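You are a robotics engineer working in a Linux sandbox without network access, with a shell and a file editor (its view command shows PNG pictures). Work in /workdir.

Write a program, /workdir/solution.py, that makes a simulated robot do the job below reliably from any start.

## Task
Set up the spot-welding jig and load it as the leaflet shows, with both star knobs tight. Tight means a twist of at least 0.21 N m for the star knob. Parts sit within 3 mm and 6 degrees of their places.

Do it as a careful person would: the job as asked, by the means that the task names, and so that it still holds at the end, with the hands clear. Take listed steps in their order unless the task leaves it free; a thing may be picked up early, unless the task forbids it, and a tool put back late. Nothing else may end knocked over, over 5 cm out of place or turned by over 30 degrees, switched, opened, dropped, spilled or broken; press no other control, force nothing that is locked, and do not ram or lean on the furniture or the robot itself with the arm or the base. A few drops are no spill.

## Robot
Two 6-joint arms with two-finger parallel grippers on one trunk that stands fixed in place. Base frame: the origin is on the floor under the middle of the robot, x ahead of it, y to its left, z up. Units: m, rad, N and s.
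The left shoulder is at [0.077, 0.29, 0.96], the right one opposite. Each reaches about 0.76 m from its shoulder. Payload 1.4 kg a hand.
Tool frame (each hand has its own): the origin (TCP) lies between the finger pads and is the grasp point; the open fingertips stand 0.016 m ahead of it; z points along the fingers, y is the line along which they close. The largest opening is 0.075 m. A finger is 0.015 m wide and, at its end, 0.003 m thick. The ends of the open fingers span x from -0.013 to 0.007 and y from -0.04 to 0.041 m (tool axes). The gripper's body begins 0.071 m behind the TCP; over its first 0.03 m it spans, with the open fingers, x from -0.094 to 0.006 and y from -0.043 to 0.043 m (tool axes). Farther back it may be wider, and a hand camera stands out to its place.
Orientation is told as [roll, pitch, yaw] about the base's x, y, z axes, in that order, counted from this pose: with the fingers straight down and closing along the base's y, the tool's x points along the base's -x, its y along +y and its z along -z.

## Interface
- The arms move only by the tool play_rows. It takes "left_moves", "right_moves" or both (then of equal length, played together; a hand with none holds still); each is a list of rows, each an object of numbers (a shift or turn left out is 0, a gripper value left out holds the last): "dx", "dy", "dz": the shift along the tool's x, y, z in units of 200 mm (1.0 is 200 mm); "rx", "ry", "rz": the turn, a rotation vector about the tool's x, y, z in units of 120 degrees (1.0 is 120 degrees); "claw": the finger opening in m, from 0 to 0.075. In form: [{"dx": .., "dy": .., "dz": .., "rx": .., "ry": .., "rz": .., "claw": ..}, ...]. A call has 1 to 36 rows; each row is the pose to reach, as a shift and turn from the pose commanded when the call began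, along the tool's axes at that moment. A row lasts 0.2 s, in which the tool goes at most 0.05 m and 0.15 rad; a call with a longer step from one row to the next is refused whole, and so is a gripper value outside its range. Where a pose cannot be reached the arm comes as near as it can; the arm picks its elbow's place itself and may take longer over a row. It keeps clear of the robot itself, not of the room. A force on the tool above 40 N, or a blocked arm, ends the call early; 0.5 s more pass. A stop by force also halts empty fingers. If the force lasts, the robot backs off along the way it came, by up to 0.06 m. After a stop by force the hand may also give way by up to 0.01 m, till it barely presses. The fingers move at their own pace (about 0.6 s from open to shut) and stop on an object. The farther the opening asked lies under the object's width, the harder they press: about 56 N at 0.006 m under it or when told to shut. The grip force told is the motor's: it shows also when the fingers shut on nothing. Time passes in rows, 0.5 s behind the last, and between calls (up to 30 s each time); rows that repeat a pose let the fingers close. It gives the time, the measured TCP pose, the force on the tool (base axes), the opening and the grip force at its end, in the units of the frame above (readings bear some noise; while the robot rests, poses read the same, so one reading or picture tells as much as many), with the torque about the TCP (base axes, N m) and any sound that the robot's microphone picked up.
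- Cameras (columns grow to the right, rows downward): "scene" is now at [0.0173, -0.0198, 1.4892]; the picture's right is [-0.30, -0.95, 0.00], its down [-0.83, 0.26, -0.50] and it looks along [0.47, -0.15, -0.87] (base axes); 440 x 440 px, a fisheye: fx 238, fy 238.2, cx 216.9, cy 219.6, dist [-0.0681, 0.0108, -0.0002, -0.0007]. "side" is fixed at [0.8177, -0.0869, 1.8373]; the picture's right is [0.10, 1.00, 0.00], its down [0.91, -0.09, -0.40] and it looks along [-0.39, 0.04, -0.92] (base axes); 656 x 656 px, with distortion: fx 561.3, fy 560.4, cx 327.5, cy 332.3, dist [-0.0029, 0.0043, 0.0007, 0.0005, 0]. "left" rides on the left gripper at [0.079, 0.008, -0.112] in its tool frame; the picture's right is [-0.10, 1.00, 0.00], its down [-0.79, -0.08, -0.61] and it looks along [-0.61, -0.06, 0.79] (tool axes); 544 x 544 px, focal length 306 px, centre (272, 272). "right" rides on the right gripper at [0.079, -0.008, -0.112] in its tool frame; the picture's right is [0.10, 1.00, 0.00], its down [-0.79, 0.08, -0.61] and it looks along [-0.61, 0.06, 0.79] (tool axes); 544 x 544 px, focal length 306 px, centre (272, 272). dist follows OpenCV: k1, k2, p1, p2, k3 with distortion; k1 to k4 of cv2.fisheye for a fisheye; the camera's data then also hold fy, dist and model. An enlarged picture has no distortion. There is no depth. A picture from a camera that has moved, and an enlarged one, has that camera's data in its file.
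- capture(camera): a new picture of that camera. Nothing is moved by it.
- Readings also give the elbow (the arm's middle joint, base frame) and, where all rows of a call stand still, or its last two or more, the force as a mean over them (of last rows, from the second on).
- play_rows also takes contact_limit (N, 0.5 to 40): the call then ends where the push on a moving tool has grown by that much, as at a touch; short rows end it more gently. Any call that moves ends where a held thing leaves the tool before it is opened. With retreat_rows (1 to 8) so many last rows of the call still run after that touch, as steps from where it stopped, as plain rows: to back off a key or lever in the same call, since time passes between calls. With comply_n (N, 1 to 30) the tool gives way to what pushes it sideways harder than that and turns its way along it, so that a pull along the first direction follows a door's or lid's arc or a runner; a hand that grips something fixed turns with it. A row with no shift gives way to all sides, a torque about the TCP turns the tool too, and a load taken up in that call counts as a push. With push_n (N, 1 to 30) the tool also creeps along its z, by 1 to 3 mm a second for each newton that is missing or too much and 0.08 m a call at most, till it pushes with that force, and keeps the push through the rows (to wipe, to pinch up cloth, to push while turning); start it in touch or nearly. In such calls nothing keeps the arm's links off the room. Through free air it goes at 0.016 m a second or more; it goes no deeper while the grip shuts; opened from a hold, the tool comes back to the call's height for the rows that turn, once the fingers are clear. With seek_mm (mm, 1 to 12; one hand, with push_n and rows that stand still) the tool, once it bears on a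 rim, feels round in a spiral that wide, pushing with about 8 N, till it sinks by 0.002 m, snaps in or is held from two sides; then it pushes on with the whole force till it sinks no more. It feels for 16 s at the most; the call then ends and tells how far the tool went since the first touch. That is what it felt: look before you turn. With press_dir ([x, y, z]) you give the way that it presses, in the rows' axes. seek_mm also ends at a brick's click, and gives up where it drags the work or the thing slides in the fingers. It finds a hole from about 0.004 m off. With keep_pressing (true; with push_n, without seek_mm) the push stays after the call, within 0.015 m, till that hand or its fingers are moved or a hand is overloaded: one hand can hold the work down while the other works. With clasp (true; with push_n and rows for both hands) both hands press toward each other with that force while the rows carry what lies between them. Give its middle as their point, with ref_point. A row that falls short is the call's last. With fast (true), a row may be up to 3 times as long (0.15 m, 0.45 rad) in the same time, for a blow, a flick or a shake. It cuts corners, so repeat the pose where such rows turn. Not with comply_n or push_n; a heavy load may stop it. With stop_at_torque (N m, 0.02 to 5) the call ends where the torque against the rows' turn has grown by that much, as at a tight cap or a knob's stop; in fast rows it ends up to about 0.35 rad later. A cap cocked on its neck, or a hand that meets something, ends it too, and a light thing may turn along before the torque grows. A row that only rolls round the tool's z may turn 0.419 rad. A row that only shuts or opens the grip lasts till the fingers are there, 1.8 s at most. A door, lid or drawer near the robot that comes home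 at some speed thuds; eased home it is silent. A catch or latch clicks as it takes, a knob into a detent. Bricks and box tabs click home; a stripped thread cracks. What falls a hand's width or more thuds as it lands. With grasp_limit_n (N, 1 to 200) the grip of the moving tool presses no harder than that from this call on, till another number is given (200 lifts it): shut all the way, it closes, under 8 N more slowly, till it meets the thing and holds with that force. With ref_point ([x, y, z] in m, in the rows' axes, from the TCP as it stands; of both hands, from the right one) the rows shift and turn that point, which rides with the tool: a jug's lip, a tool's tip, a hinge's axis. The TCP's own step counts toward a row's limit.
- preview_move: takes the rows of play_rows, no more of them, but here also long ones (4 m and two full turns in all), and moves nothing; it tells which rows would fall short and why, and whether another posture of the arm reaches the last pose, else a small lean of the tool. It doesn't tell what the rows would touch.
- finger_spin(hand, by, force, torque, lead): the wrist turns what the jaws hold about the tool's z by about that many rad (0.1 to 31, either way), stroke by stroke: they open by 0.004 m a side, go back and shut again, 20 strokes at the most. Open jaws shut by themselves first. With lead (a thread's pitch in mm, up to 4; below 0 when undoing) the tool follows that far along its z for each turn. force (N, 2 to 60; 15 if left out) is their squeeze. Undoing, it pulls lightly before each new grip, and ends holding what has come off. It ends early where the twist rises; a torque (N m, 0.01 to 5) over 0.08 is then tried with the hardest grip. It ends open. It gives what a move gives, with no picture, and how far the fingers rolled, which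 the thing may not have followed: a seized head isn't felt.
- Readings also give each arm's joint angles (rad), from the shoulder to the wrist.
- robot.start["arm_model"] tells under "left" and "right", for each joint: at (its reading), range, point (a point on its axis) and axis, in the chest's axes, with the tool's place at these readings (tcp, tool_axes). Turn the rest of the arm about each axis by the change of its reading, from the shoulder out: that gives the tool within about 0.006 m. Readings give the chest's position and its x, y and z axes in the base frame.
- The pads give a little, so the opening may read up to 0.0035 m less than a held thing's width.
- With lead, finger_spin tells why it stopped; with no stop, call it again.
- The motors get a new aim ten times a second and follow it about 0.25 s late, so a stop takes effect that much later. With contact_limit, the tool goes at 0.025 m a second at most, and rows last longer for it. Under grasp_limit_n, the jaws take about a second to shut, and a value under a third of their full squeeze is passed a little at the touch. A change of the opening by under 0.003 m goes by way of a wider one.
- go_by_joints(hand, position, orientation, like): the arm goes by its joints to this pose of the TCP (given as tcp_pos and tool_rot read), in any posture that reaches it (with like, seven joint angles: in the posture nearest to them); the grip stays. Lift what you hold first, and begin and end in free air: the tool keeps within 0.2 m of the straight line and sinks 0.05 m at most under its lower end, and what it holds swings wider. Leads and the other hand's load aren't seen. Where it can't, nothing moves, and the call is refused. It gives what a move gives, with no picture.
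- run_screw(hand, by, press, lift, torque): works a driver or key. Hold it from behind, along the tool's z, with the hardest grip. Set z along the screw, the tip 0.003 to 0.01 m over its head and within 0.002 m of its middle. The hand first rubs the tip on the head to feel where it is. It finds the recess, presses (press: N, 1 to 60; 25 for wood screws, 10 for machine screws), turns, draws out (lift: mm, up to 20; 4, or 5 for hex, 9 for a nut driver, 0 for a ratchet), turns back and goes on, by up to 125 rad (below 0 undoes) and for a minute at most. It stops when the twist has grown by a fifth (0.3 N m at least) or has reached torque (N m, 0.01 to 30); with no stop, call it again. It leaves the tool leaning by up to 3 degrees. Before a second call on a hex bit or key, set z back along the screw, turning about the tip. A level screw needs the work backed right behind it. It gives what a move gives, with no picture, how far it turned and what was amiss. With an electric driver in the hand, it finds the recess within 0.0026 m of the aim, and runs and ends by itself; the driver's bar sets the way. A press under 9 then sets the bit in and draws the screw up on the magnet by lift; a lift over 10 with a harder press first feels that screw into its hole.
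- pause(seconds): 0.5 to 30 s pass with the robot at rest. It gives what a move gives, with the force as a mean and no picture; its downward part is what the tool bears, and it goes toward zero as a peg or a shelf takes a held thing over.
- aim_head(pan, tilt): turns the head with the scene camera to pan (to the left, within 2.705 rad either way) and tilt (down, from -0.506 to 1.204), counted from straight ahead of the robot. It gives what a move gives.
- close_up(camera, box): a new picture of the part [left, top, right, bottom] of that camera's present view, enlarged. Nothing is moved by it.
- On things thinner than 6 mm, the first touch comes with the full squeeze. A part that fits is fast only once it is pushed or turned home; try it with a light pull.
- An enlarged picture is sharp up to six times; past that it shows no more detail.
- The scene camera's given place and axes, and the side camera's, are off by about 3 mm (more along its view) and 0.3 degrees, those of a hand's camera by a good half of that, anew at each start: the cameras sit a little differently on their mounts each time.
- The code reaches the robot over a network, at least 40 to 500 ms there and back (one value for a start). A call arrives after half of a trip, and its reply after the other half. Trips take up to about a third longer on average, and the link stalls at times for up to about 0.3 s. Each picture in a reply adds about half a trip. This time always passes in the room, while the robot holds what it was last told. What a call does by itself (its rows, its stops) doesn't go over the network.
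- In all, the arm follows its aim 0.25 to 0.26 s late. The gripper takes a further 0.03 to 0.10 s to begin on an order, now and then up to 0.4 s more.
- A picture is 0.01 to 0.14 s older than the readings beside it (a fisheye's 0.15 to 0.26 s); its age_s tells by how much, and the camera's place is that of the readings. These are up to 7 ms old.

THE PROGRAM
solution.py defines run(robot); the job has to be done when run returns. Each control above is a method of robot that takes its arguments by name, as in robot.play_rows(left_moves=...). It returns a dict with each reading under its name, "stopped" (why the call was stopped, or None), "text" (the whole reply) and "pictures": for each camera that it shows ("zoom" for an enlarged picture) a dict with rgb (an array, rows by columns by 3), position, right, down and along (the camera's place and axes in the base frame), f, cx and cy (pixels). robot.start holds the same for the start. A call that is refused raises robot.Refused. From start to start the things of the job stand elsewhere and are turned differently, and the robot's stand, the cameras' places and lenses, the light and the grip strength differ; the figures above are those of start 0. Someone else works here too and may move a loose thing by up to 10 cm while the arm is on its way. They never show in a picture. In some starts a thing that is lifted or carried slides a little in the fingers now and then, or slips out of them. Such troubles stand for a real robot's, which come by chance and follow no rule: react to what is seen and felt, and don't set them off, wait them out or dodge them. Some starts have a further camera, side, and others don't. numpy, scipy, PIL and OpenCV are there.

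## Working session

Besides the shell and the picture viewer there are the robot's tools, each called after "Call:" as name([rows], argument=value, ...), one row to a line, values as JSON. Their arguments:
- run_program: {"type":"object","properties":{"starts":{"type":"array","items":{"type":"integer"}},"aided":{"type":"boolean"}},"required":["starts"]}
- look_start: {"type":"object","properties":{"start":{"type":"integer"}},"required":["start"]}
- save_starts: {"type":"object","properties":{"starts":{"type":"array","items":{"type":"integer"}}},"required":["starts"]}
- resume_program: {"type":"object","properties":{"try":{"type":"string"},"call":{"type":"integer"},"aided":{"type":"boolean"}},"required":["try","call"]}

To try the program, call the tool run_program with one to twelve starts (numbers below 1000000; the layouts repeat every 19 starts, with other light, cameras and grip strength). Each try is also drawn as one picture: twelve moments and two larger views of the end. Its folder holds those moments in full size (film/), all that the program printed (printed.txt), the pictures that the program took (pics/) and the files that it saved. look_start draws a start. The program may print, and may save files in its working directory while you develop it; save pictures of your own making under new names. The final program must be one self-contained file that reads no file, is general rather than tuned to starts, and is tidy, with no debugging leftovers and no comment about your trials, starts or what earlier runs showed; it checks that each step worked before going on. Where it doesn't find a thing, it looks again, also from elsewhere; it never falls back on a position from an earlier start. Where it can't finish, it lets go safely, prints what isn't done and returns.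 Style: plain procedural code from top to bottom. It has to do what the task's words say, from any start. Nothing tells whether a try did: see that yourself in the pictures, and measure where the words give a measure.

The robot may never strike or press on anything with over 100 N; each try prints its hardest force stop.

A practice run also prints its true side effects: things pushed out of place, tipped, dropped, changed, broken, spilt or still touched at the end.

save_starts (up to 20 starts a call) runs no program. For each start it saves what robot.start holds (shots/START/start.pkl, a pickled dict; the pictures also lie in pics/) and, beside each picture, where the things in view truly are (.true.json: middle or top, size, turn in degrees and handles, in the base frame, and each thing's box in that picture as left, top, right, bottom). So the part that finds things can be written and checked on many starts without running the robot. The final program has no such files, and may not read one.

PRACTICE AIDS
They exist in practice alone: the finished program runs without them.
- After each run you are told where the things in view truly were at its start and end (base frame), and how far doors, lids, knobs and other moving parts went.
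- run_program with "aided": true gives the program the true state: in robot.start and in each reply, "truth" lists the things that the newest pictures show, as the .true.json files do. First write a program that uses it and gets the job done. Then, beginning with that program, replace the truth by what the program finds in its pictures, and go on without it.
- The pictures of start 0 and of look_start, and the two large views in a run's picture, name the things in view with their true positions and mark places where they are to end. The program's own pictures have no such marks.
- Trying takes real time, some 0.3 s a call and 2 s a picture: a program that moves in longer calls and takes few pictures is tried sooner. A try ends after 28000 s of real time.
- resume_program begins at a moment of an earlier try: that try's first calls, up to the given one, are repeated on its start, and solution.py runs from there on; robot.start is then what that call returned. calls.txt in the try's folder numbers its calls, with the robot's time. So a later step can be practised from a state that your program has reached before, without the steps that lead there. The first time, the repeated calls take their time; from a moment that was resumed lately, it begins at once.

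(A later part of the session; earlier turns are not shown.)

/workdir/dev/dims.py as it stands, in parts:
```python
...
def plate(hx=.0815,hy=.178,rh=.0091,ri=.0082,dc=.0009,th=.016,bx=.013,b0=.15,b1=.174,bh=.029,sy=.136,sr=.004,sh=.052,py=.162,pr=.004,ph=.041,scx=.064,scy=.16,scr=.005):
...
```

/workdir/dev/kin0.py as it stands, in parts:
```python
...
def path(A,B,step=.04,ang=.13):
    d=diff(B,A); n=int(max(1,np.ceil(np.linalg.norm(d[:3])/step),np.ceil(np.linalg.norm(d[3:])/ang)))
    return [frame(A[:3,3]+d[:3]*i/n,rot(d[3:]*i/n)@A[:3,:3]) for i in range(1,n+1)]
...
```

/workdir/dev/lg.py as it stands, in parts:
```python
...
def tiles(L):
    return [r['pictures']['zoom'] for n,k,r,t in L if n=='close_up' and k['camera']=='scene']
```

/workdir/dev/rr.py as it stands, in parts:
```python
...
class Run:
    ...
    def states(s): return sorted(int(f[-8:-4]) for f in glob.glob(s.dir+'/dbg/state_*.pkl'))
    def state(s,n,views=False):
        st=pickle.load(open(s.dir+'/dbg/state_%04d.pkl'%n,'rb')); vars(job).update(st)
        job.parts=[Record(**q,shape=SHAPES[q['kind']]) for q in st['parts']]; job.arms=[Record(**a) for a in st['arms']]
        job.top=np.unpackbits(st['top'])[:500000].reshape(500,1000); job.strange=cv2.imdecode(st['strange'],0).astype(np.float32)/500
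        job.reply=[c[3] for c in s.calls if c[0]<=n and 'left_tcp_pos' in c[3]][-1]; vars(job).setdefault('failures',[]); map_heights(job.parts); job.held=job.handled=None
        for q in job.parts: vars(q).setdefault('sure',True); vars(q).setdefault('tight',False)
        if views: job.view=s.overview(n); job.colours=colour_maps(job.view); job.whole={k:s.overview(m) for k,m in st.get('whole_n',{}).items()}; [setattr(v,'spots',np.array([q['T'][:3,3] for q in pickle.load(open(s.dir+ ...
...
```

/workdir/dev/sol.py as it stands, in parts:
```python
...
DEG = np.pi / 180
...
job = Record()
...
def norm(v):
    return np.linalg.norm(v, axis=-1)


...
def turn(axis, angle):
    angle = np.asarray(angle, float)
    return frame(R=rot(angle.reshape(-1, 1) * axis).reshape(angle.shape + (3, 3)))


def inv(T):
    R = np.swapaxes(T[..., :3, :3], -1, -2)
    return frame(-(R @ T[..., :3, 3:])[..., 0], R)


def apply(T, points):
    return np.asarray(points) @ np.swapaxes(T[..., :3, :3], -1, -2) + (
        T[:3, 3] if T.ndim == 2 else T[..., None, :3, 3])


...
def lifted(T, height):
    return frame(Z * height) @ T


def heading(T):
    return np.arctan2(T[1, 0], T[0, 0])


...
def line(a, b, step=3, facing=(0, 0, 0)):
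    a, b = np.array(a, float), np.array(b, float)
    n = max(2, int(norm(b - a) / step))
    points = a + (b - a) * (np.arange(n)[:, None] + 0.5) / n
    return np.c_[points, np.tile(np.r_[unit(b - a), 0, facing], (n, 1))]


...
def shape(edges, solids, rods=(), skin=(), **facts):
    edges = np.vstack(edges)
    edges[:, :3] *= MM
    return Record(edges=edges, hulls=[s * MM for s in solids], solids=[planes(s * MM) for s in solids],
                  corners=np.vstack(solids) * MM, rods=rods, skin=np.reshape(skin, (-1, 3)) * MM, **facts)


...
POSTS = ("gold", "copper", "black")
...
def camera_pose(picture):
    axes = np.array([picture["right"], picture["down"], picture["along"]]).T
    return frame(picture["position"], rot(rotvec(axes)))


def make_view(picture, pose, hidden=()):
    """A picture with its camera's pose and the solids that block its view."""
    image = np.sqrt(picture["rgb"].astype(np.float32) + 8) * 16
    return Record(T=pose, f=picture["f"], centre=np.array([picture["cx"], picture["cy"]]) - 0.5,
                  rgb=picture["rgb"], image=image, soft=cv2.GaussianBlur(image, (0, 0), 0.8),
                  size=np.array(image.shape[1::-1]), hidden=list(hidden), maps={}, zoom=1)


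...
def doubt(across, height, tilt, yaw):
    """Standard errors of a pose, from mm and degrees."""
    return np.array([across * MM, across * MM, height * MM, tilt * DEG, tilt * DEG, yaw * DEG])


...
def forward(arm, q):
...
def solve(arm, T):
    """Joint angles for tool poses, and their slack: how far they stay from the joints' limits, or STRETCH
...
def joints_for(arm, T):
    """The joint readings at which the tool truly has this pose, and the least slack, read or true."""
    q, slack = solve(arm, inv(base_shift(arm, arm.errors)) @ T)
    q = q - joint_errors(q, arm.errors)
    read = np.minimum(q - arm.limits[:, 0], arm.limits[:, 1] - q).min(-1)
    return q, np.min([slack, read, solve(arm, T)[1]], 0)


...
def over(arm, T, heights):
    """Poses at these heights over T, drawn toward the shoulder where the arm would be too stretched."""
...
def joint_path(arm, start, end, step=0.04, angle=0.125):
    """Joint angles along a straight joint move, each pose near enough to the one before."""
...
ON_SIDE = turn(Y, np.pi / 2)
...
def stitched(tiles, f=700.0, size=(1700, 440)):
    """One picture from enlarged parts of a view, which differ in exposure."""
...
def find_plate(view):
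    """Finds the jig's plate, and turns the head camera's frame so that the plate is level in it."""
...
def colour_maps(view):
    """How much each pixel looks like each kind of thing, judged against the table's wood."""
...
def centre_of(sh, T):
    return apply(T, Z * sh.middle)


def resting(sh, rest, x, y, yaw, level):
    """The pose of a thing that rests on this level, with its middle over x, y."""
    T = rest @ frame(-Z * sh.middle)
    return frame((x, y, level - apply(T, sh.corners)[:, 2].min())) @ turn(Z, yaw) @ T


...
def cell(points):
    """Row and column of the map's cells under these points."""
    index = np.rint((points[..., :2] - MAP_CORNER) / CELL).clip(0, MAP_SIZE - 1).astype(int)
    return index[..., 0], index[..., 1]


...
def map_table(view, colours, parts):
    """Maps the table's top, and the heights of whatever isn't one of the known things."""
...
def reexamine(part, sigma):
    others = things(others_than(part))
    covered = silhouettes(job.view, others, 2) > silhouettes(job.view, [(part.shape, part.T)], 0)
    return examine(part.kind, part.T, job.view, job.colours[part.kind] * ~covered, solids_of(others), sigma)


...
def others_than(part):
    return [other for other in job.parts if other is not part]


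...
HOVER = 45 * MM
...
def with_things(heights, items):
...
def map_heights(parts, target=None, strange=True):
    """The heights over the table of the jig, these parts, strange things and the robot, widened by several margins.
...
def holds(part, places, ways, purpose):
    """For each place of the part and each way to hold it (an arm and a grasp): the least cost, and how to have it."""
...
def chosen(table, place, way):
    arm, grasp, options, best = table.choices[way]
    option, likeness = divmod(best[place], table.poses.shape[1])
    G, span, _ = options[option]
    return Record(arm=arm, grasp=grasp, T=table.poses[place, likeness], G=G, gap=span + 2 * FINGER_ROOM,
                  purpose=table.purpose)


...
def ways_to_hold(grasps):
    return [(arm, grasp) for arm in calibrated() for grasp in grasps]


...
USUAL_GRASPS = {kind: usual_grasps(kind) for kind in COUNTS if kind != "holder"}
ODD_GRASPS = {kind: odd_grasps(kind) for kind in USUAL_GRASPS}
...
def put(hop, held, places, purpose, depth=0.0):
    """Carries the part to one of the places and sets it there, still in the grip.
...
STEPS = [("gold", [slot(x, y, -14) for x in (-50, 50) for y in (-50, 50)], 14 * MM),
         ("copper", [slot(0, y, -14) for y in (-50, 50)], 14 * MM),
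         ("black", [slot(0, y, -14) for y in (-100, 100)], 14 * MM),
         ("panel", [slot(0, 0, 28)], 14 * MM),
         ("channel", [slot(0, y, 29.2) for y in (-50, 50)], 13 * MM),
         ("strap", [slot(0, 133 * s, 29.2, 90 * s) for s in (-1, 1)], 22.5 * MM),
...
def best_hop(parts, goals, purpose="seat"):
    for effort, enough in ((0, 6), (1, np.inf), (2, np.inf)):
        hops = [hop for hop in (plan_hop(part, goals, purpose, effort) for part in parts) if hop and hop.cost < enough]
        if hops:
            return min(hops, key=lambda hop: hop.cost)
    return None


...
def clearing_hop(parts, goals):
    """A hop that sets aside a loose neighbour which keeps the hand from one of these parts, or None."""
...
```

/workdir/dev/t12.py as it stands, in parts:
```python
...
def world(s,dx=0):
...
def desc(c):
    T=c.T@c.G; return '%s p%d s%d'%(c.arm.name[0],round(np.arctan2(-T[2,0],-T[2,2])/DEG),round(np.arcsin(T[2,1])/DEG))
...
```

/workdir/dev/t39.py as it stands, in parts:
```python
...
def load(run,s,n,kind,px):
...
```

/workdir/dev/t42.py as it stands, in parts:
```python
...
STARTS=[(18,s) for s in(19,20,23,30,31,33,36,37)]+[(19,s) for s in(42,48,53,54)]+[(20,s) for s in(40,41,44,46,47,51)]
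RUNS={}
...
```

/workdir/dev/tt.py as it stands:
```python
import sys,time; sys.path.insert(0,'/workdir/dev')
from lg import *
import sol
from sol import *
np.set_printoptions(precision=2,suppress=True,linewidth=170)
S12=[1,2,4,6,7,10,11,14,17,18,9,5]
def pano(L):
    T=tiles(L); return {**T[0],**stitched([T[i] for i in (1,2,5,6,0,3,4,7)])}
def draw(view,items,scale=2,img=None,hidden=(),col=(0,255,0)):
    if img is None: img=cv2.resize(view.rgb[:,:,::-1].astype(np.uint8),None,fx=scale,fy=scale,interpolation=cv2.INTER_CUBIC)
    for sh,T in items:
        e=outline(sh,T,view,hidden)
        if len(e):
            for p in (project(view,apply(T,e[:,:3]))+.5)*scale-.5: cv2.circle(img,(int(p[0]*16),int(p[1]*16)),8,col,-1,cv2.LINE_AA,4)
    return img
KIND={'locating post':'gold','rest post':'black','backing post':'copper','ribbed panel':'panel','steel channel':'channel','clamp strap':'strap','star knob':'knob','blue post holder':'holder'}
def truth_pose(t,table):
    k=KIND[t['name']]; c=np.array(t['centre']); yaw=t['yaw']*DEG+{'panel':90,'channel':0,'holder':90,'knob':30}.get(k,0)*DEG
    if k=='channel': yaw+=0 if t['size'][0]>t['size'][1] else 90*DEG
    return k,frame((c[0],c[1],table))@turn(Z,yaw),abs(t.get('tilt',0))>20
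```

```bash
cd /workdir/dev; cat > t60.py <<'E'
from t12 import *
import sol
def pic(d,n,name):
    p=json.load(open(f'{d}/pics/{n:03d}_{name}.json')); p['rgb']=cv2.imread(f'{d}/pics/{n:03d}_{name}.png')[:,:,::-1].copy(); return p
def ov(d,n):
    t=[pic(d,i,'zoom') for i in range(n,n+4)]; return make_view(stitched(t),job.levelling@camera_pose(t[0]))
def setup():
    d='/workdir/runs/028_start1012'; world(5,0); job.levelling=np.eye(4)
    z=sorted(int(os.path.basename(f)[:3]) for f in glob.glob(d+'/pics/*zoom.png'))
    v=ov(d,z[0]); print(find_plate(v),job.plate[:3,3]); job.view=ov(d,549); job.colours=colour_maps(job.view)
    for kind,slots,_ in STEPS[:6]:
        P=[p for p in job.parts if p.kind==kind]
        for p,x in zip(P,slots[::-1][:1] if kind=='strap' else slots): p.T=job.plate@x; p.seated=True
    for p in job.parts:
        if not p.seated: p.T=lifted(p.T,job.table-.74)
    s=[p for p in job.parts if p.kind=='strap' and not p.seated][0]
    s.T=resting(s.shape,np.eye(4),.663-.46+job.plate[0,3],.195-.1+job.plate[1,3],-93*DEG,job.table); s.T=reexamine(s,doubt(3,0,0,3)).T
    map_table(job.view,job.colours,job.parts); map_heights(job.parts)
    return s,job.plate@np.array(STEPS[5][1][:1])
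import os
if __name__=='__main__':
    s,goals=setup(); print(s.T[:3,3])
    map_heights(others_than(s),s)
    im=np.dstack([np.clip(job.heights[0]*2500,0,255),job.top*80,np.clip(job.heights[2]*2500,0,255)]).astype(np.uint8)
    cv2.imwrite('/workdir/v/a.png',np.vstack([cv2.resize(im[100:460,250:850][::-1,::-1],(1300,780),interpolation=0),cv2.resize(job.view.rgb[:,:,::-1].astype(np.uint8),(1300,336))]))
    ways=ways_to_hold(USUAL_GRASPS['strap']+ODD_GRASPS['strap']); t=holds(s,s.T[None],ways,'pick'); c=t.costs[0]
    print(np.isfinite(c).sum(),[(desc(chosen(t,0,i)),ways[i][1].width,round(c[i],1)) for i in np.argsort(c)[:4] if c[i]<np.inf])
    job.strange*=0; map_heights(others_than(s),s); t=holds(s,s.T[None],ways,'pick'); c=t.costs[0]
    print(np.isfinite(c).sum(),[(desc(chosen(t,0,i)),ways[i][1].width,round(c[i],1)) for i in np.argsort(c)[:8] if c[i]<np.inf])
E
OMP_NUM_THREADS=1 python3 t60.py
```

```text
True [0.46 0.1  0.75]
[0.67 0.19 0.74]
0 []
0 []
```

View /workdir/v/a.png

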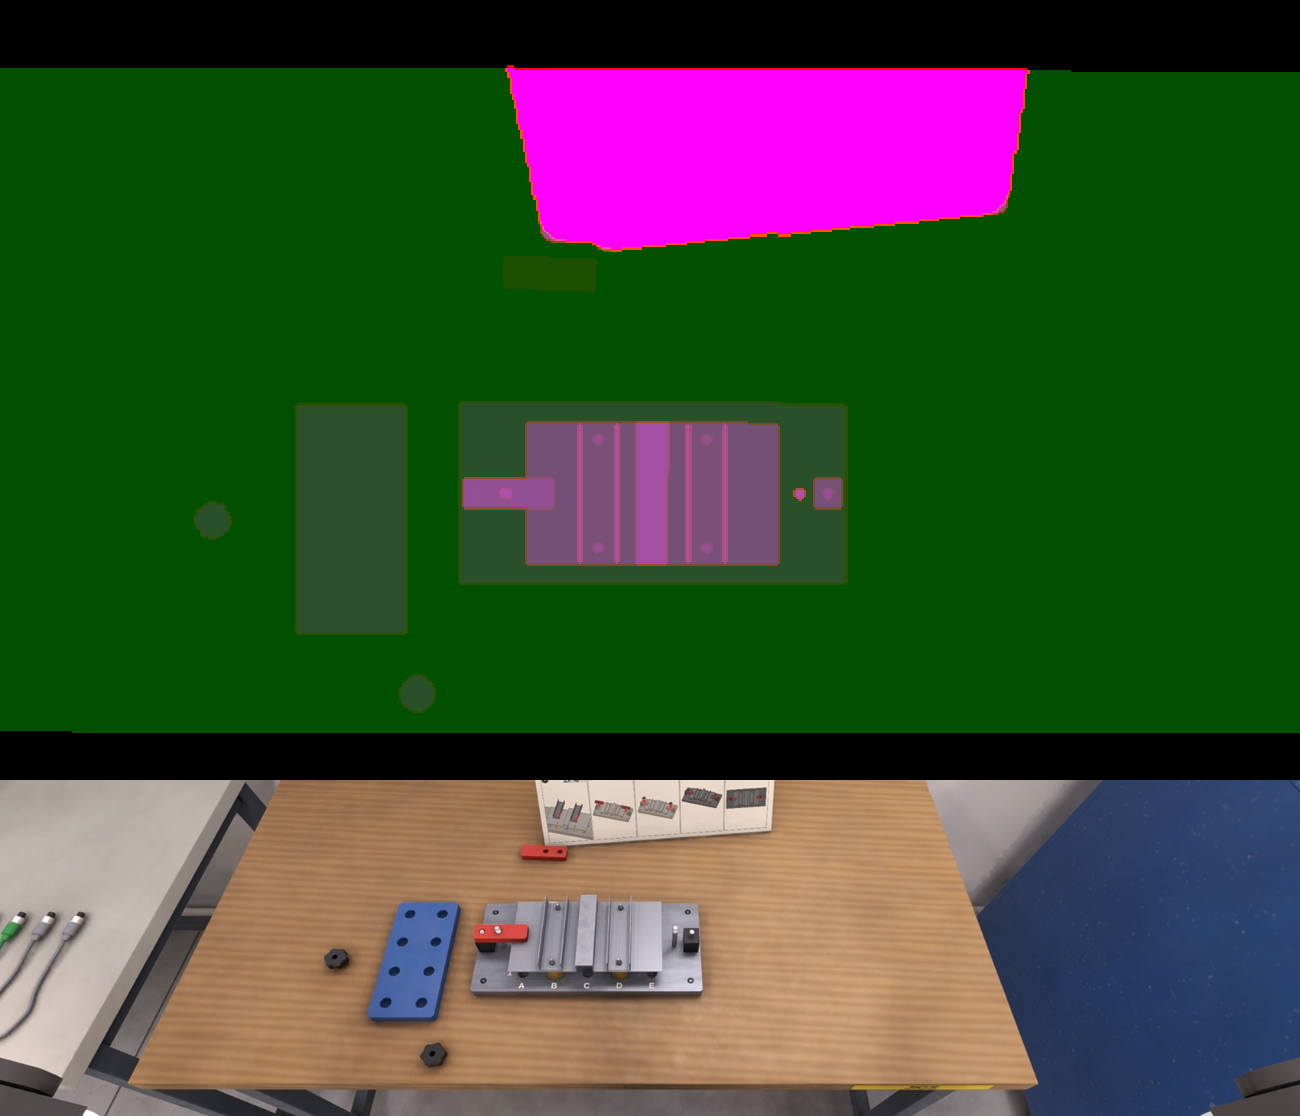

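```bash
cd /workdir/dev; cat t42.py; cat tt.py | head -30; cat ../src/p2_shapes.py | sed -n 60,152p; sed -n 140,284p ../src/p4_arm.py
```

```text
from rr import *
import sol
# Monte Carlo: a part is shoved by 7..10 cm (posts fall over); is there a way to pick it? t42.py SEED N kinds
STARTS=[(18,s) for s in(19,20,23,30,31,33,36,37)]+[(19,s) for s in(42,48,53,54)]+[(20,s) for s in(40,41,44,46,47,51)]
RUNS={}
def sample(rng,kinds):
    while True:
        key=STARTS[rng.integers(len(STARTS))]; R=RUNS.get(key) or RUNS.setdefault(key,Run(*key)); R.state(R.states()[1]); job.failures=[]
        kind=kinds[rng.integers(len(kinds))]
        for k,sl,d in STEPS:
            if k==kind: break
            for p,T in zip([p for p in job.parts if p.kind==k],job.plate@np.array(sl)): p.T,p.seated=T,True
        ps=[p for p in job.parts if p.kind==kind]
        if not ps: continue
        p=ps[rng.integers(len(ps))]; a=rng.uniform(0,2*np.pi); c=centre_of(p.shape,p.T)+rng.uniform(.07,.1)*np.array([np.cos(a),np.sin(a),0])
        p.T=resting(p.shape,ON_SIDE,*c[:2],a+rng.normal(0,.3),job.table) if kind in POSTS else resting(p.shape,np.eye(4),*c[:2],heading(p.T)+rng.normal(0,.2),job.table)
        map_heights(others_than(p)); pts=cell(apply(p.T,np.vstack([p.shape.corners,p.shape.skin])))
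        if job.heights[6][pts].max()==0 and job.top[pts].all(): return key,p,[Record(kind=k,slots=job.plate@np.array(sl)) for k,sl,d in STEPS if k==kind][0]
if __name__=='__main__':
    rng=np.random.default_rng(int(sys.argv[1])); bad=[]; t=time.time(); N=int(sys.argv[2])
    for i in range(N):
        key,p,st=sample(rng,sys.argv[3:]); map_heights(others_than(p),p)
        if os.environ.get("ONLY") and str(i) not in os.environ["ONLY"].split(): continue
        if any(np.isfinite(holds(p,p.T[None],ways_to_hold(G[p.kind]),'pick').costs).any() for G in(USUAL_GRASPS,ODD_GRASPS)): continue
        c=centre_of(p.shape,p.T); map_heights(others_than(p)); room=cv2.distanceTransform((job.heights[0]==0).astype(np.uint8),cv2.DIST_L2,3)[cell(apply(p.T,p.shape.corners))].min()*2
        bad.append('%d:%d%s r%.0f x%.0f room%.0f'%(i,key[1],p.kind[:2],100*min(norm(c[:2]-a.base[:2]) for a in job.arms),c[0]*100,room))
    print(len(bad),'of',N,'%.0fs'%(time.time()-t),' | '.join(bad))
import sys,time; sys.path.insert(0,'/workdir/dev')
from lg import *
import sol
from sol import *
np.set_printoptions(precision=2,suppress=True,linewidth=170)
S12=[1,2,4,6,7,10,11,14,17,18,9,5]
def pano(L):
    T=tiles(L); return {**T[0],**stitched([T[i] for i in (1,2,5,6,0,3,4,7)])}
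def draw(view,items,scale=2,img=None,hidden=(),col=(0,255,0)):
    if img is None: img=cv2.resize(view.rgb[:,:,::-1].astype(np.uint8),None,fx=scale,fy=scale,interpolation=cv2.INTER_CUBIC)
    for sh,T in items:
        e=outline(sh,T,view,hidden)
        if len(e):
            for p in (project(view,apply(T,e[:,:3]))+.5)*scale-.5: cv2.circle(img,(int(p[0]*16),int(p[1]*16)),8,col,-1,cv2.LINE_AA,4)
    return img
KIND={'locating post':'gold','rest post':'black','backing post':'copper','ribbed panel':'panel','steel channel':'channel','clamp strap':'strap','star knob':'knob','blue post holder':'holder'}
def truth_pose(t,table):
    k=KIND[t['name']]; c=np.array(t['centre']); yaw=t['yaw']*DEG+{'panel':90,'channel':0,'holder':90,'knob':30}.get(k,0)*DEG
    if k=='channel': yaw+=0 if t['size'][0]>t['size'][1] else 90*DEG
    return k,frame((c[0],c[1],table))@turn(Z,yaw),abs(t.get('tilt',0))>20
    skin = drum(0, 0, [(4, 0), (8, 6), (12.5, 21), (12.5, 28), (12.5, 35), (8, 42)], 12)
    return shape(edges, solids, rods, skin, width=25 * MM, middle=26 * MM, turns=0)


def knob_shape():
    edges = [circle(0, 0, 18, 15.6, 60, lobes=1.3), circle(0, 0, 17.1, 16.3, 60, facing=(1, 1), lobes=1.3),
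             circle(0, 0, 7, 16.3, 60, facing=(1, 0), lobes=1.3), circle(0, 0, 18, 4.1, 20, dark=1),
             circle(0, 0, 7, 16.3, 60, facing=(-0.2, -1), lobes=1.3), circle(0, 0, 0, 9, 30, facing=(0, -1)),
             circle(0, 0, 0, 4.1, 20, dark=-1, facing=(0, -1))]
    solids = [drum(0, 0, [(15.8, 7.3), (15.8, 16.5)], 12), drum(0, 0, [(9, 0), (9, 7.3)], 12)]
    skin = drum(0, 0, [(7, 18), (12, 18), (16, 12), (12, 7.2), (6.5, 0)], 12)
    return shape(edges, solids, [(0, 0, 9, 0, 7)], skin, width=32 * MM, middle=10 * MM, turns=6)


def strap_shape():
    edges = [rectangle(-41, 41, -13, 13, z, corner=4) for z in (0.3, 11.7)]
    for x in (3, 29):
        edges += [circle(x, 0, 12, 5.4, dark=1), circle(x, 0, 11.15, 4.55, dark=1, facing=(-1, 1))]
    skin = np.vstack([patch(np.linspace(-36, 36, 9), (-9, 9), 12), patch((-33, -23, -13, 16), 0, 12)])
    return shape(edges, [box(-41, 41, -13, 13, 0, 11.2)], (), skin, width=26 * MM, middle=6 * MM, turns=1)


def channel_shape():
    edges, solids = [], [box(-62, 62, -17.4, 17.4, 0, 1)]
    for s in (-1, 1):
        edges += [circle(50 * s, 0, 1, 4.8), line((62 * s, -17, 0.8), (62 * s, 17, 0.8)),
                  line((-62, 17.3 * s, 21.6), (62, 17.3 * s, 21.6), 4),
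                  line((-62, 17.4 * s, 0), (62, 17.4 * s, 0), 4, facing=Y * s),
                  line((-62, 16.3 * s, 1.2), (62, 16.3 * s, 1.2), 8, facing=-Y * s),
                  line((-62, 17.4 * s, 0), (62, 17.4 * s, 0), 4, facing=-Z), circle(50 * s, 0, 0, 4.8, facing=(0, -1))]
        edges += [line((x, 17.2 * s, 0), (x, 17.2 * s, 21.6)) for x in (-62, 62)]
        solids.append(box(-62, 62, 16.4 * s, 17.4 * s, 0, 21.6))
    skin = np.vstack([patch(np.linspace(-40, 40, 7), (-10, 0, 10), 1.2), patch((-57, 57), (-11, 11), 1.2),
                      patch(np.linspace(-54, 54, 7), (-17.5, -16.3, 16.3, 17.5), 14),
                      patch(np.linspace(-40, 40, 7), (-9, 9), -0.1)])
    return shape(edges, solids, (), skin, width=35 * MM, middle=7 * MM, turns=2)


def panel_shape():
    edges = [circle(x, y, 1, 4.8) for x in (-50, 50) for y in (-50, 50)]
    for s in (-1, 1):
        edges += [line((-64, y * s, z), (64, y * s, z), 5) for y, z in ((115.9, 0.8), (12.8, 19.3), (13.1, 1.2))]
        edges.append(line((64 * s, -13, 19.3), (64 * s, 13, 19.3)))
        for x in (-64, 64):
            edges += [line((x, 13 * s, 0.8), (x, 116 * s, 0.8), 5), line((x, 12.9 * s, 1), (x, 12.9 * s, 19))]
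    solids = [box(-64, 64, -116, 116, 0, 1), box(-64, 64, -12.9, 12.9, 0, 19.3)]
    skin = np.vstack([patch((-57, -30, 0, 30, 57), (-108, -80, -35, 35, 80, 108), 1.2), patch((-50, 0, 50), 0, 19.3)])
    return shape(edges, solids, (), skin, width=26 * MM, middle=3 * MM, turns=2)


def holder_shape():
    edges = [rectangle(-105, 105, -50, 50, z, corner=8, step=6) for z in (0, 18)]
    skin = patch(np.linspace(-98, 98, 5), (-44, 0, 44), 18)
    return shape(edges, [box(-105, 105, -50, 50, 0, 18)], (), skin, middle=9 * MM, turns=2)


def plate_shape():
    edges = [rectangle(-81.8, 81.8, -177.8, 177.8, 0, corner=8, step=6)]
    edges += [circle(x, y, 0, 4.95, 12, dark=1) for x in (-64, 64) for y in (-160, 160)]
    for x, y, _ in patch((-50, 0, 50), (-100, -50, 0, 50, 100), 0):
        edges += [circle(x, y, 0, 9.08, 20, dark=1), circle(x, y, -1, 8.12, 20, dark=1, facing=(-1, 1))]
    solids, rods = [box(-82, 82, -178, 178, -18, -1)], []
    for s in (-1, 1):
        y0, y1 = sorted((150 * s, 174 * s))
        edges += [rectangle(-13.4, 13.4, y0, y1, z, corner=1) for z in (0, 29.2)]
        edges += [line((x, y, 0), (x, y, 29.2)) for x in (-13.4, 13.4) for y in (y0, y1)]
        edges += [circle(0, 136 * s, 51.6, 3.1, 12), circle(0, 162 * s, 40.8, 2.1, 8)]
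        solids += [box(-13.4, 13.4, y0, y1, 0, 29.2), drum(0, 136 * s, [(3.9, 0), (3.9, 50.8), (3.1, 51.6)], 12),
                   drum(0, 162 * s, [(4, 29), (4, 38.8), (2.1, 40.8)], 12)]
        rods += [(0, 136 * s, 3.9, 0, 50), (0, 162 * s, 4.05, 29.2, 38)]
    return shape(edges, solids, rods)


def finger_points(gap, side):
    """Corners of one finger in the tool's frame, in mm."""
    points = np.array([(-3, 0, 16.5), (6, 0, 16.5), (-3, 3, 16.5), (6, 3, 16.5), (8, 0, 0), (8, 6, 0),
                       (-65, 0, -70), (9, 0, -70), (-65, 28, -70), (9, 28, -70)], float)
    return (points + Y * gap / MM / 2) * (1, side, 1)


def gripper_solids(gap):
    hulls = [box(-100, 8, -90, 90, -200, -69), finger_points(gap, 1), finger_points(gap, -1)]
    return [planes(points * MM) for points in hulls]


PLATE = plate_shape()
PLATE_THICKNESS = 18 * MM
SHAPES = {"gold": post_shape(True), "copper": post_shape(False), "black": post_shape(False),
          "panel": panel_shape(), "channel": channel_shape(), "strap": strap_shape(),
          "knob": knob_shape(), "holder": holder_shape()}
POSTS = ("gold", "copper", "black")


    for first in range(0, len(poses), 36):
        chunk = poses[first:first + 36]
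        steps = offset(inv(arm.aim) @ chunk, np.eye(4)) / np.r_[[0.2] * 3, [120 * DEG] * 3]
        rows = [dict(zip(("dx", "dy", "dz", "rx", "ry", "rz"), step.tolist())) for step in steps]
        for row in rows if claw is not None else ():
            row["claw"] = float(claw)
        reply = call("play_rows", **{arm.name + "_moves": rows}, **options)
        arm.aim = chunk[-1]
        if "left the tool" in str(reply["stopped"]):
            job.held = None
        if reply["stopped"] or "out of reach" in reply["text"] or "push_n" in options:
            arm.aim, arm.astray = reading(arm), True
            return False
    return True


def regain(arm):
    """After a stop, the pose last commanded is known only roughly: this commands a known one."""
    if arm.astray:
        names = [arm.name + suffix for suffix in ("_tcp_pos", "_tool_rot", "_joint angles")]
        aim, (position, orientation, like) = reading(arm), (list(job.reply[name]) for name in names)
        try:
            call("go_by_joints", hand=arm.name, position=position, orientation=orientation, like=like)
            arm.aim, arm.astray = aim, False
        except job.robot.Refused:
            arm.aim = reading(arm)


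def aimed(arm):
    return solve(arm, arm.aim)[0]


def joints_now(arm):
    return solve(arm, reading(arm))[0]


def joint_path(arm, start, end, step=0.04, angle=0.125):
    """Joint angles along a straight joint move, each pose near enough to the one before."""
    fine = np.linspace(start, end, 41)
    poses = forward(arm, fine)
    d = offset(poses[1:], poses[:-1])
    way = np.r_[0, np.cumsum(np.maximum(norm(d[:, :3]) / step, norm(d[:, 3:]) / angle) + 1e-6)]
    stops = np.linspace(0, way[-1], int(np.ceil(way[-1])) + 1)[1:]
    return list(np.stack([np.interp(stops, way, column) for column in fine.T], -1))


def eased(path):
    """The same path, slowing down over its last two steps, so that the soft arm sways less."""
    stops = np.r_[:len(path) - 2, len(path) - np.array([2.2, 1.6, 1.2, 1])]
    return list(np.stack([np.interp(stops, np.arange(len(path)), column) for column in np.transpose(path)], -1))


def braced(arm, q):
    """The aim that keeps the joints at q, although they give way under the part that is held."""
    levers = (forward(arm, q[..., None, :] + np.eye(6) * 1e-3)[..., 2, 3] - forward(arm, q)[..., None, 2, 3]) * 1e3
    return q + arm.sag + COMPLIANCE * levers * (WEIGHTS[job.held.kind] if job.held else 0)


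def upright_path(arm, T, start, end, step):
    """Joint angles that carry the tool from one height over the pose T to another."""
    heights = np.linspace(start, end, int(abs(end - start) / step) + 2)[1:]
    return list(braced(arm, joints_for(arm, over(arm, T, heights))[0]) + arm.lead)


def run_in(arm, T, start):
    """Joint angles that bring each joint to T from the side that it leaves when the tool sinks.

    So friction holds each joint back by a known amount, which the aim makes up for.
    """
    q, above = joints_for(arm, over(arm, T, np.array([0, 3 * MM])))[0]
    arm.lead = FRICTION * np.sign(q - above)
    path = [braced(arm, q) + arm.lead + (above - q - BACK_OFF * np.sign(q - above)) * share
            for share in (1, 0.55, 0.25, 0.08, 0)]
    return joint_path(arm, start, path[0], 0.015, 0.08) + path


def learn_sag(arm, T):
    """Learns from the miss of the pose T how far the joints stay behind their aim."""
    arm.sag = (arm.sag + (joints_for(arm, T)[0] - joints_now(arm)) / 2).clip(-0.03, 0.03)


def settle(arm, T, tolerance, tries=3):
    """Brings the tool to rest at T; False if something holds it back."""
    for _ in range(tries):
        path = run_in(arm, T, aimed(arm))
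        if not play(arm, path + path[-1:]) or norm(offset(T, where(arm))[:3]) > 14 * MM:
            return False
        learn_sag(arm, T)
        miss = offset(T, where(arm))
        if max(norm(miss[:2]), abs(miss[2]) / 2) < tolerance:
            break
    return True


def rise(arm, height):
    """Lifts the tool straight up from where it is; False if it was stopped."""
    T, arm.sag = where(arm), np.zeros(6)
    arm.lead = FRICTION * np.sign(joints_for(arm, lifted(T, 3 * MM))[0] - joints_for(arm, T)[0])
    slow = min(height, 18 * MM)
    path = upright_path(arm, T, 0, slow, 5 * MM) + upright_path(arm, T, slow, height, 12 * MM)
    return play(arm, path + path[-1:] * 2)


def set_fingers(arm, gap, rows=4):
    return play(arm, [aimed(arm)] * rows, claw=gap)


def hand_view(arm):
    """A picture from the hand's camera, taken once the arm has stopped swaying, and placed by the calibration."""
    for _ in range(4):
        before = reading(arm)
        call("pause", seconds=0.5)
        if norm(offset(reading(arm), before)[:3]) < 0.5 * MM:
            break
    picture = call("capture", camera=arm.name)["pictures"][arm.name]
    q = solve(arm, camera_pose(picture) @ inv(arm.mount))[0]
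    tool = true_pose(arm, q, arm.errors)
    view = make_view(picture, tool @ mount(arm, arm.errors), placed(gripper_solids(finger_gap(arm)), tool))
    view.q, view.tool = q, tool
    return view


def note_sighting(arm, view, fit):
    """Keeps where the camera truly was, going by a fit of the jig about the tool's point."""
    spread = np.linalg.inv(fit.info + np.eye(6)) / 2 + np.diag(doubt(0.5, 0.5, 0.09, 0.09) ** 2)
    if joints_for(arm, view.tool)[1] > 0.07:
        arm.sightings.append((view.q, job.plate @ inv(fit.T) @ view.T, np.linalg.inv(np.linalg.cholesky(spread))))


def calibrate(arm):
    """Fits the arm's errors to its sightings of the jig."""
    q, cameras, weights = (np.array(column) for column in zip(*arm.sightings))

    def misfit(errors):
        d = offset(true_pose(arm, q, errors) @ mount(arm, errors) @ inv(arm.mount), cameras @ inv(arm.mount))
        return (weights @ d[..., None])[..., 0]

    for _ in range(3):
        r = misfit(arm.errors)
        trust = np.minimum(1, 5 / (norm(r)[:, None] + 1e-9)) ** 0.5
        J = np.array([(trust * (misfit(arm.errors + d) - r)).ravel() for d in np.diag(ERROR_SIGMA * 1e-3)]).T * 1e3
        gradient = J.T @ (trust * r).ravel() + arm.errors / ERROR_SIGMA
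        arm.errors = arm.errors - ERROR_SIGMA * np.linalg.solve(J.T @ J + np.eye(len(gradient)), gradient)
```

```bash
cd /workdir/dev; cat > t61.py <<'E'
from t42 import *
# Monte Carlo: a part slips on its way and lands flat on the table or the plate; is there a pick? t61.py SEED N
KINDS=['gold']*4+['copper']*2+['black']*2+['panel']+['channel']*2+['strap']*2+['knob']*2
def drop(rng,kinds=KINDS):
    key=STARTS[rng.integers(len(STARTS))]; R=RUNS.get(key) or RUNS.setdefault(key,Run(*key)); R.state(R.states()[1]); job.failures=[]
    kind=kinds[rng.integers(len(kinds))]
    for k,sl,d in STEPS:
        if k==kind: break
        for p,T in zip([p for p in job.parts if p.kind==k],job.plate@np.array(sl)): p.T,p.seated=T,True
    ps=[p for p in job.parts if p.kind==kind]
    if len(ps)<len(sl): return drop(rng,kinds)
    ps=[ps[i] for i in rng.permutation(len(ps))]; slots=(job.plate@np.array(sl))[rng.permutation(len(sl))]; n=rng.integers(len(ps))
    for p,T in zip(ps[:n],slots): p.T,p.seated=T,True
    p=ps[n]; c0=centre_of(p.shape,p.T); t=rng.uniform(0,1)**1.5; map_heights(others_than(p)); h0=heading(p.T)
    for _ in range(30):
        a=rng.uniform(0,2*np.pi); c=c0+(slots[n][:3,3]-c0)*t+rng.normal(0,.035 if kind in POSTS else .022,3)
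        rest=ON_SIDE if kind in POSTS else turn(X,rng.choice([0,0,np.pi])) if kind=='knob' else np.eye(4)
        for level in(0,.018):
            p.T=resting(p.shape,rest,*c[:2],a if kind in POSTS else h0+rng.normal(0,.5),job.table+level)
            pts=apply(p.T,np.vstack([p.shape.corners,p.shape.skin,p.shape.edges[:,:3]])); h=job.heights[0][cell(pts)]
            if h.max()<level+.002 and h.min()>level-.003 and job.top[cell(pts)].mean()>.7: return key,p,slots[n:],level
    return drop(rng,kinds)
def pickable(p):
    map_heights(others_than(p),p)
    return any(np.isfinite(holds(p,p.T[None],ways_to_hold(G[p.kind]),'pick').costs).any() for G in(USUAL_GRASPS,ODD_GRASPS))
def info(key,p,level):
    c=centre_of(p.shape,p.T); map_heights(others_than(p)); room=cv2.distanceTransform((job.heights[0]<level+.003).astype(np.uint8),cv2.DIST_L2,3)[cell(apply(p.T,p.shape.corners))].min()*2
    return '%d%s%s r%.0f x%.0f room%.0f'%(key[1],p.kind[:2],'^'*(level>0),100*min(norm(c[:2]-a.base[:2]) for a in job.arms),c[0]*100,room)
def tile(p,text):
    map_heights(others_than(p),p); i,j=cell(centre_of(p.shape,p.T))
    im=np.dstack([np.clip(job.heights[0]*4000,0,255),job.top*60+(with_things(job.strange*0,[(p.shape,p.T)])>0)*190,np.clip(job.heights[0]*1500,0,255)]).astype(np.uint8)
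    for a in job.arms: cv2.line(im,(int(j),int(i)),tuple(int(v) for v in cell(a.base)[::-1]),(0,200,255),1) if norm(p.T[:2,3]-a.base[:2])<.72 else 0
    im=cv2.resize(im[i-55:i+55,j-55:j+55][::-1,::-1],(220,220),interpolation=0); cv2.putText(im,text,(2,12),0,.42,(255,255,255),1); return im
if __name__=='__main__':
    seed=int(sys.argv[1]); bad=[]; t=time.time(); N=int(sys.argv[2]); tot={}; tiles=[]
    for i in range(seed,seed+N):
        key,p,goals,level=drop(np.random.default_rng(i)); tot[p.kind]=tot.get(p.kind,0)+1
        if pickable(p): continue
        ok=clearing_hop([p],goals)
        bad.append('%d:%s%s'%(i,info(key,p,level),' CLEAR'*bool(ok)))
        if not ok: tiles.append(tile(p,bad[-1]))
    print(len(bad),'of',N,tot,'%.0fs'%(time.time()-t),' | '.join(bad)); pickle.dump(tiles,open(f'/workdir/v/tiles{seed}.pkl','wb'))
E
export OMP_NUM_THREADS=1; (timeout 560 python3 t61.py 0 250 > ../v/o1.txt 2>&1 &  timeout 560 python3 t61.py 1000 250 > ../v/o2.txt 2>&1; wait); cat ../v/o1.txt ../v/o2.txt
```

```text
3 of 250 {'channel': 34, 'black': 38, 'gold': 68, 'knob': 44, 'strap': 30, 'panel': 5, 'copper': 31} 399s 137:42st r33 x36 room2 | 223:36kn r67 x72 room57 | 242:41go r34 x38 room2 CLEAR
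9 of 250 {'black': 39, 'knob': 32, 'copper': 35, 'gold': 81, 'strap': 31, 'panel': 8, 'channel': 24} 426s 1030:36go r66 x66 room10 | 1050:36bl r66 x69 room36 | 1063:37kn^ r49 x50 room6 | 1122:44kn r60 x63 room17 | 1149:33co r56 x62 room2 CLEAR | 1168:36bl r69 x68 room23 | 1180:36go r70 x74 room42 | 1225:31st^ r47 x47 room2 | 1238:53kn r57 x57 room17
```

```bash
cd /workdir/dev; cat > tl.py <<'E'
import pickle,sys,numpy as np,cv2
T=[t for s in sys.argv[1:] for t in pickle.load(open(f'/workdir/v/tiles{s}.pkl','rb'))]
T+=[T[0]*0]*(-len(T)%6); cv2.imwrite('/workdir/v/a.png',np.vstack([np.hstack(T[i:i+6]) for i in range(0,len(T),6)]))
E
python3 tl.py 0 1000
```

```text
(no output)
```

View /workdir/v/a.png

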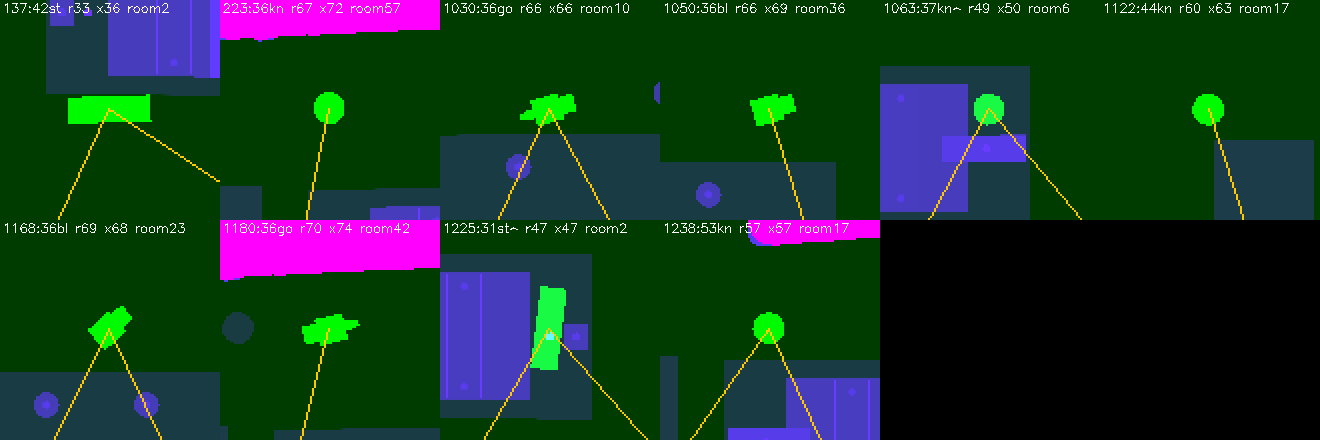

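```bash
cd /workdir/dev; cat > t62.py <<'E'
from t60 import *
s,goals=setup()
d='/workdir/runs/028_start1012'
arm=job.arms[0]
for n in (461,468):
    T=camera_pose(pic(d,n,'left'))@inv(arm.mount); print(n,T[:3,3].round(3),solve(arm,T)[0],T[:3,2])
s.T=resting(s.shape,np.eye(4),.631-.46+job.plate[0,3],.155-.1+job.plate[1,3],-77*DEG,job.table)
map_table(job.view,job.colours,job.parts); job.strange[(job.strange<.1)]=0
h=best_hop([s],goals); print(desc(h.pick),desc(h.put),h.put.purpose,h.cost,(h.pick.T@h.pick.G)[:3,3].round(3),(h.put.T@h.put.G)[:3,3].round(3))
a=h.pick.arm; q0=joints_for(a,over(a,h.pick.T@h.pick.G,HOVER))[0]; q1=joints_for(a,over(a,h.put.T@h.put.G,.045))[0]; print(q0,q1)
P=forward(a,np.array([q0]+joint_path(a,q0,q1,.025,.1)))
for T in P[::2]: print((T[:3,3]*1000).round(),((T@inv(h.pick.grasp.G))[:3,3]*1000).round(),round(heading(T@inv(h.pick.grasp.G))/DEG))
E
OMP_NUM_THREADS=1 python3 t62.py
```

```text
True [0.46 0.1  0.75]
461 [0.62 0.19 0.82] [-0.11  1.06  0.92  0.8  -0.52 -1.11] [ 0.25 -0.53 -0.81]
468 [0.61 0.19 0.81] [-0.11  1.08  0.93  0.79 -0.53 -1.11] [ 0.24 -0.54 -0.81]
l p34 s9 l p34 s0 seat 8.69197169982505 [0.63 0.17 0.76] [ 0.46 -0.02  0.8 ]
[-0.15  1.14  0.83  0.79 -0.49 -1.14] [-0.58  0.81  1.25  0.73 -0.49 -0.91]
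[629. 168. 804.] [636. 152. 784.] -77
[607. 128. 813.] [613. 112. 793.] -79
[581.  90. 821.] [586.  73. 801.] -82
[552.  55. 829.] [555.  38. 809.] -84
[519.  22. 837.] [521.   6. 817.] -86
[483.  -6. 845.] [484. -23. 824.] -89
```

```bash
cd /workdir/dev; cat > t63.py <<'E'
from t60 import *
d='/workdir/runs/028_start1012'; job.levelling=np.eye(4)
cv2.imwrite('/workdir/v/a.png',np.vstack([ov(d,n).rgb[:260,400:1100,::-1].astype(np.uint8) for n in (454,476,488+0)[:2]]))
E
python3 t63.py; cd ..; python3 - <<'E'
import cv2,numpy as np
a=cv2.imread('v/a.png'); P='runs/028_start1012/pics/'
b=cv2.resize(cv2.imread(P+'468_left.png'),(520,520))
cv2.imwrite('v/a.png',np.hstack([a,b]))
E
sed -n 410,426p runs/028_start1012/calls.txt
```

```text
410 937.9 s play_rows
411 940.8 s play_rows
412 942.0 s pause
413 942.2 s capture
414 946.1 s play_rows
415 948.4 s play_rows
416 950.4 s play_rows
417 952.9 s play_rows
418 954.1 s pause
419 954.4 s capture
420 956.8 s play_rows
421 957.7 s play_rows
422 959.4 s play_rows
423 961.9 s play_rows
424 962.9 s go_by_joints
425 970.8 s play_rows
426 971.9 s play_rows
```

View /workdir/v/a.png

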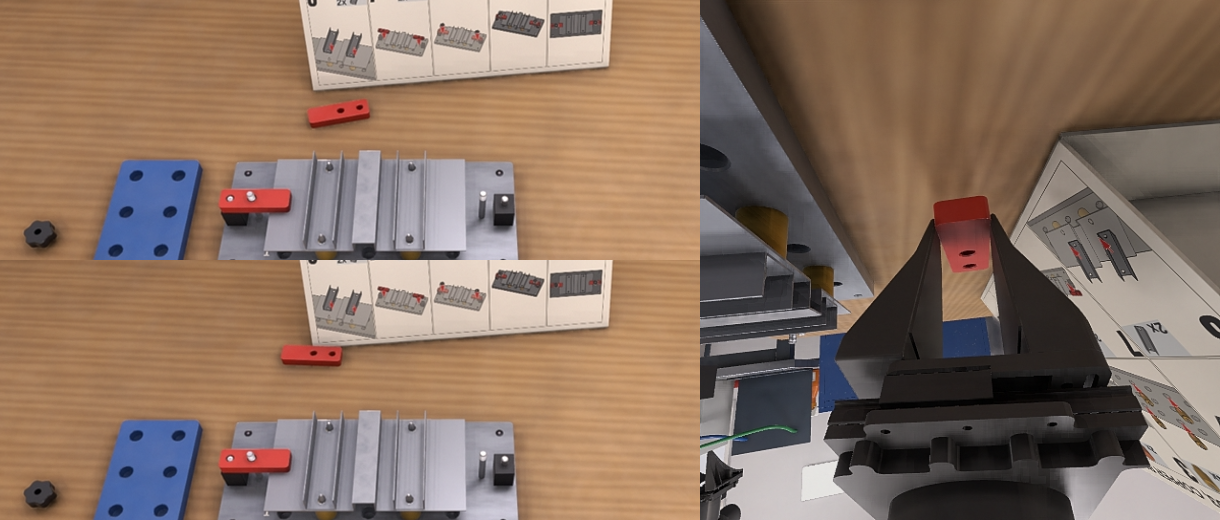

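```bash
cd /workdir/dev; sed -i 's/rng.normal(0,.035 if kind in POSTS else .022,3)/rng.normal(0,.06 if kind in POSTS else .05,3)/; s/h0+rng.normal(0,.5)/h0+rng.normal(0,.7)/; s/if h.max()<level+.002 and/if h.max()<level+.002 and job.heights[2][cell(pts)].max()<.2 and/' t61.py
export OMP_NUM_THREADS=1; (timeout 570 python3 t61.py 2000 280 > ../v/o1.txt 2>&1 &  timeout 570 python3 t61.py 3000 280 > ../v/o2.txt 2>&1; wait); cat ../v/o1.txt ../v/o2.txt;  python3 tl.py 2000 3000
```

```text
5 of 280 {'panel': 7, 'black': 44, 'knob': 35, 'copper': 45, 'channel': 37, 'gold': 66, 'strap': 46} 397s 2008:40kn r60 x61 room49 | 2078:40bl r39 x44 room2 | 2152:48kn r46 x51 room2 | 2204:53st r47 x43 room10 | 2235:36bl r76 x76 room27
5 of 280 {'black': 41, 'knob': 29, 'gold': 87, 'strap': 37, 'panel': 14, 'copper': 38, 'channel': 34} 377s 3046:36kn r64 x67 room23 | 3074:36ch r68 x70 room4 | 3088:40kn r65 x63 room103 | 3115:33co r70 x74 room53 | 3198:37co r72 x75 room59
```

View /workdir/v/a.png

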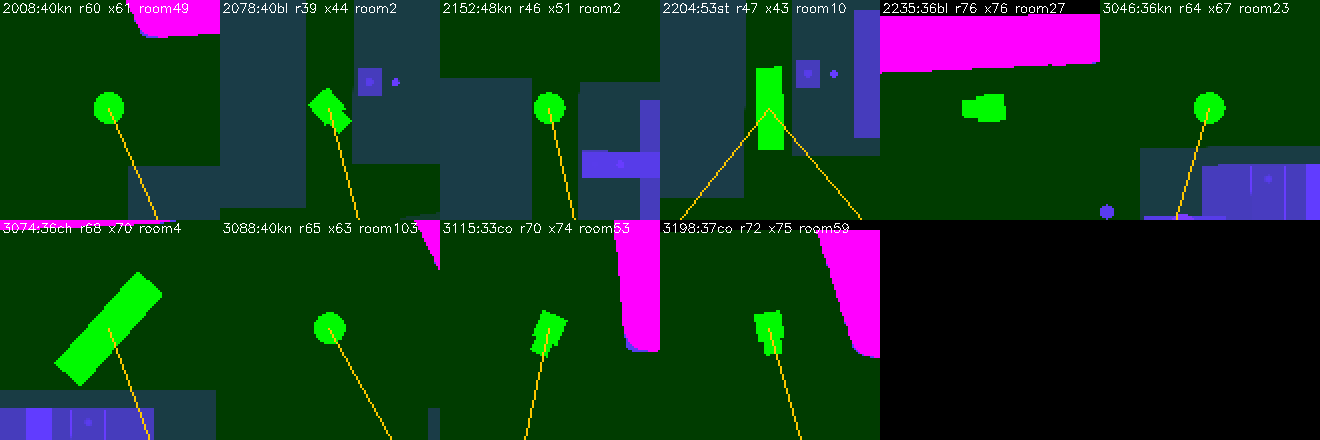

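```bash
cd /workdir; cat > dev/seq.py <<'E'
import sys
for s in sys.argv[2:]:
    L=[l.split() for l in open(f'/workdir/runs/{int(sys.argv[1]):03d}_start{s}/calls.txt') if l.split() and l.split()[0].isdigit()]
    t=''.join({'play_rows':'p','pause':'','capture':'C','close_up':'z','go_by_joints':'G','aim_head':'h'}[l[3]] for l in L).replace('zzzz','|')
    print(s,' '.join(f"{x.count('C')}"+('g%d'%x.count('G') if 'G' in x else '') for x in t.split('|')))
E
python3 dev/seq.py 28 1012 1013 1014 1015 1016 1017 1018 1019 1020 1021; python3 dev/seq.py 26 1002 1003 1004 1005 1006 1007 1008 1009 1010 1011
```

```text
1012 0 0 10 4 4 4 4 4 3 4 4 4 4 4g1 4 4 2g1 1 0 1 0 1 0 1 0 1 0 0
1013 0 0 10 4 4 4 4 4 4 1 3 2 1 4 4 4 4 4 3 4 5 4g1 4 3g2 4 3g2 0
1014 0 0 10 4 4 4 4 4 4 4 3 4 4 1g1 1 5 3 4 4 4 4 3g2 4 3g2 0
1015 0 0 10 4 4 4 4 4 4 4 4 5 4 1 4 4 4g1 5g1 4 3g2 4 3g2 0
1016 0 0 10 4 4 4 4 4 4 1 4 1 4 1 4 4 4 4 4 5 4 4 4 3g2 4 3g2 0
1017 0 0 11 4 4 4 3 4 4 4 4 4 4 1 4 5g1 5 4 4 4 3g2 4 3g2 0
1018 0 0 10 4 5 4 6 4 4 4 4 1 4 4 4 1 4 1 4 4 4 3g2 4 3g2 0
1019 0 0 10 4 4 4 4 4 4 4 4 3 4 4 4 4 4 4 3g2 4 3g2 0
1020 0 0 10 4 4 4 4 4 4 4 4 3 4 4 4 4 4 4 3g2 4 3g2 0
1021 0 0 10 4 4 6 3 2g1 1 3 4 5 1g1 1 5 5 4 4 4 4 4 4g1 4 3g2 4 3g2 0
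1002 0 0 10 4 4 4 3 4 4 3 4 4 4 4 4 4 4 4 4 3g2 4 3g2 0
1003 0 0 10 4 4 4 4 4 4 4 3 4 4 4 4 4 4 1 4 4 3g2 4 3g2 0
1004 0 0 10 1g1 1 1 1 4 4 4 1 1 1 1 5 4 1 1 1 1 4 1 1 5 4 4 4 5 1g1 1 4 1g1 1 4 4 4 3g2 3 1 2g1 1 10 1 10 1 10 1 5 1 4 3g2 0
1005 0 0 10 4 4 6 4 4 4 4 4 5 4 4g1 4 4g1 4 3g2 3 4 3g2 0
1006 0 0 10 4 4 4 2g1 1 3 4 4 4 4 3 5 5 4 3 5 4 4 4 3g2 4 3g2 0
1007 0 0 10 4 4 4 4 4 4 5 4 4 4 4 4 3 4 4 3g2 4 3g2 0
1008 0 0 10 4 2g1 1 4 4 0 1 0 1 0 1 0 1 0 1 0 1 0 0
1009 0 0 11 4 4 4 4 4 4 4 4 4 1 4 4 3 4 4 4 4 3g2 4 3g2 0
1010 0 0 10 4 4 4 4 4 4 1 3 4 4 4 4 4 5 1 4 4 4 3g2 4 3g2 0
1011 0 0 10 4 4 4 4 4 4 4 3 4 4 4 8g3 1 4 4 4 4 3g2 4 3g2 0
```

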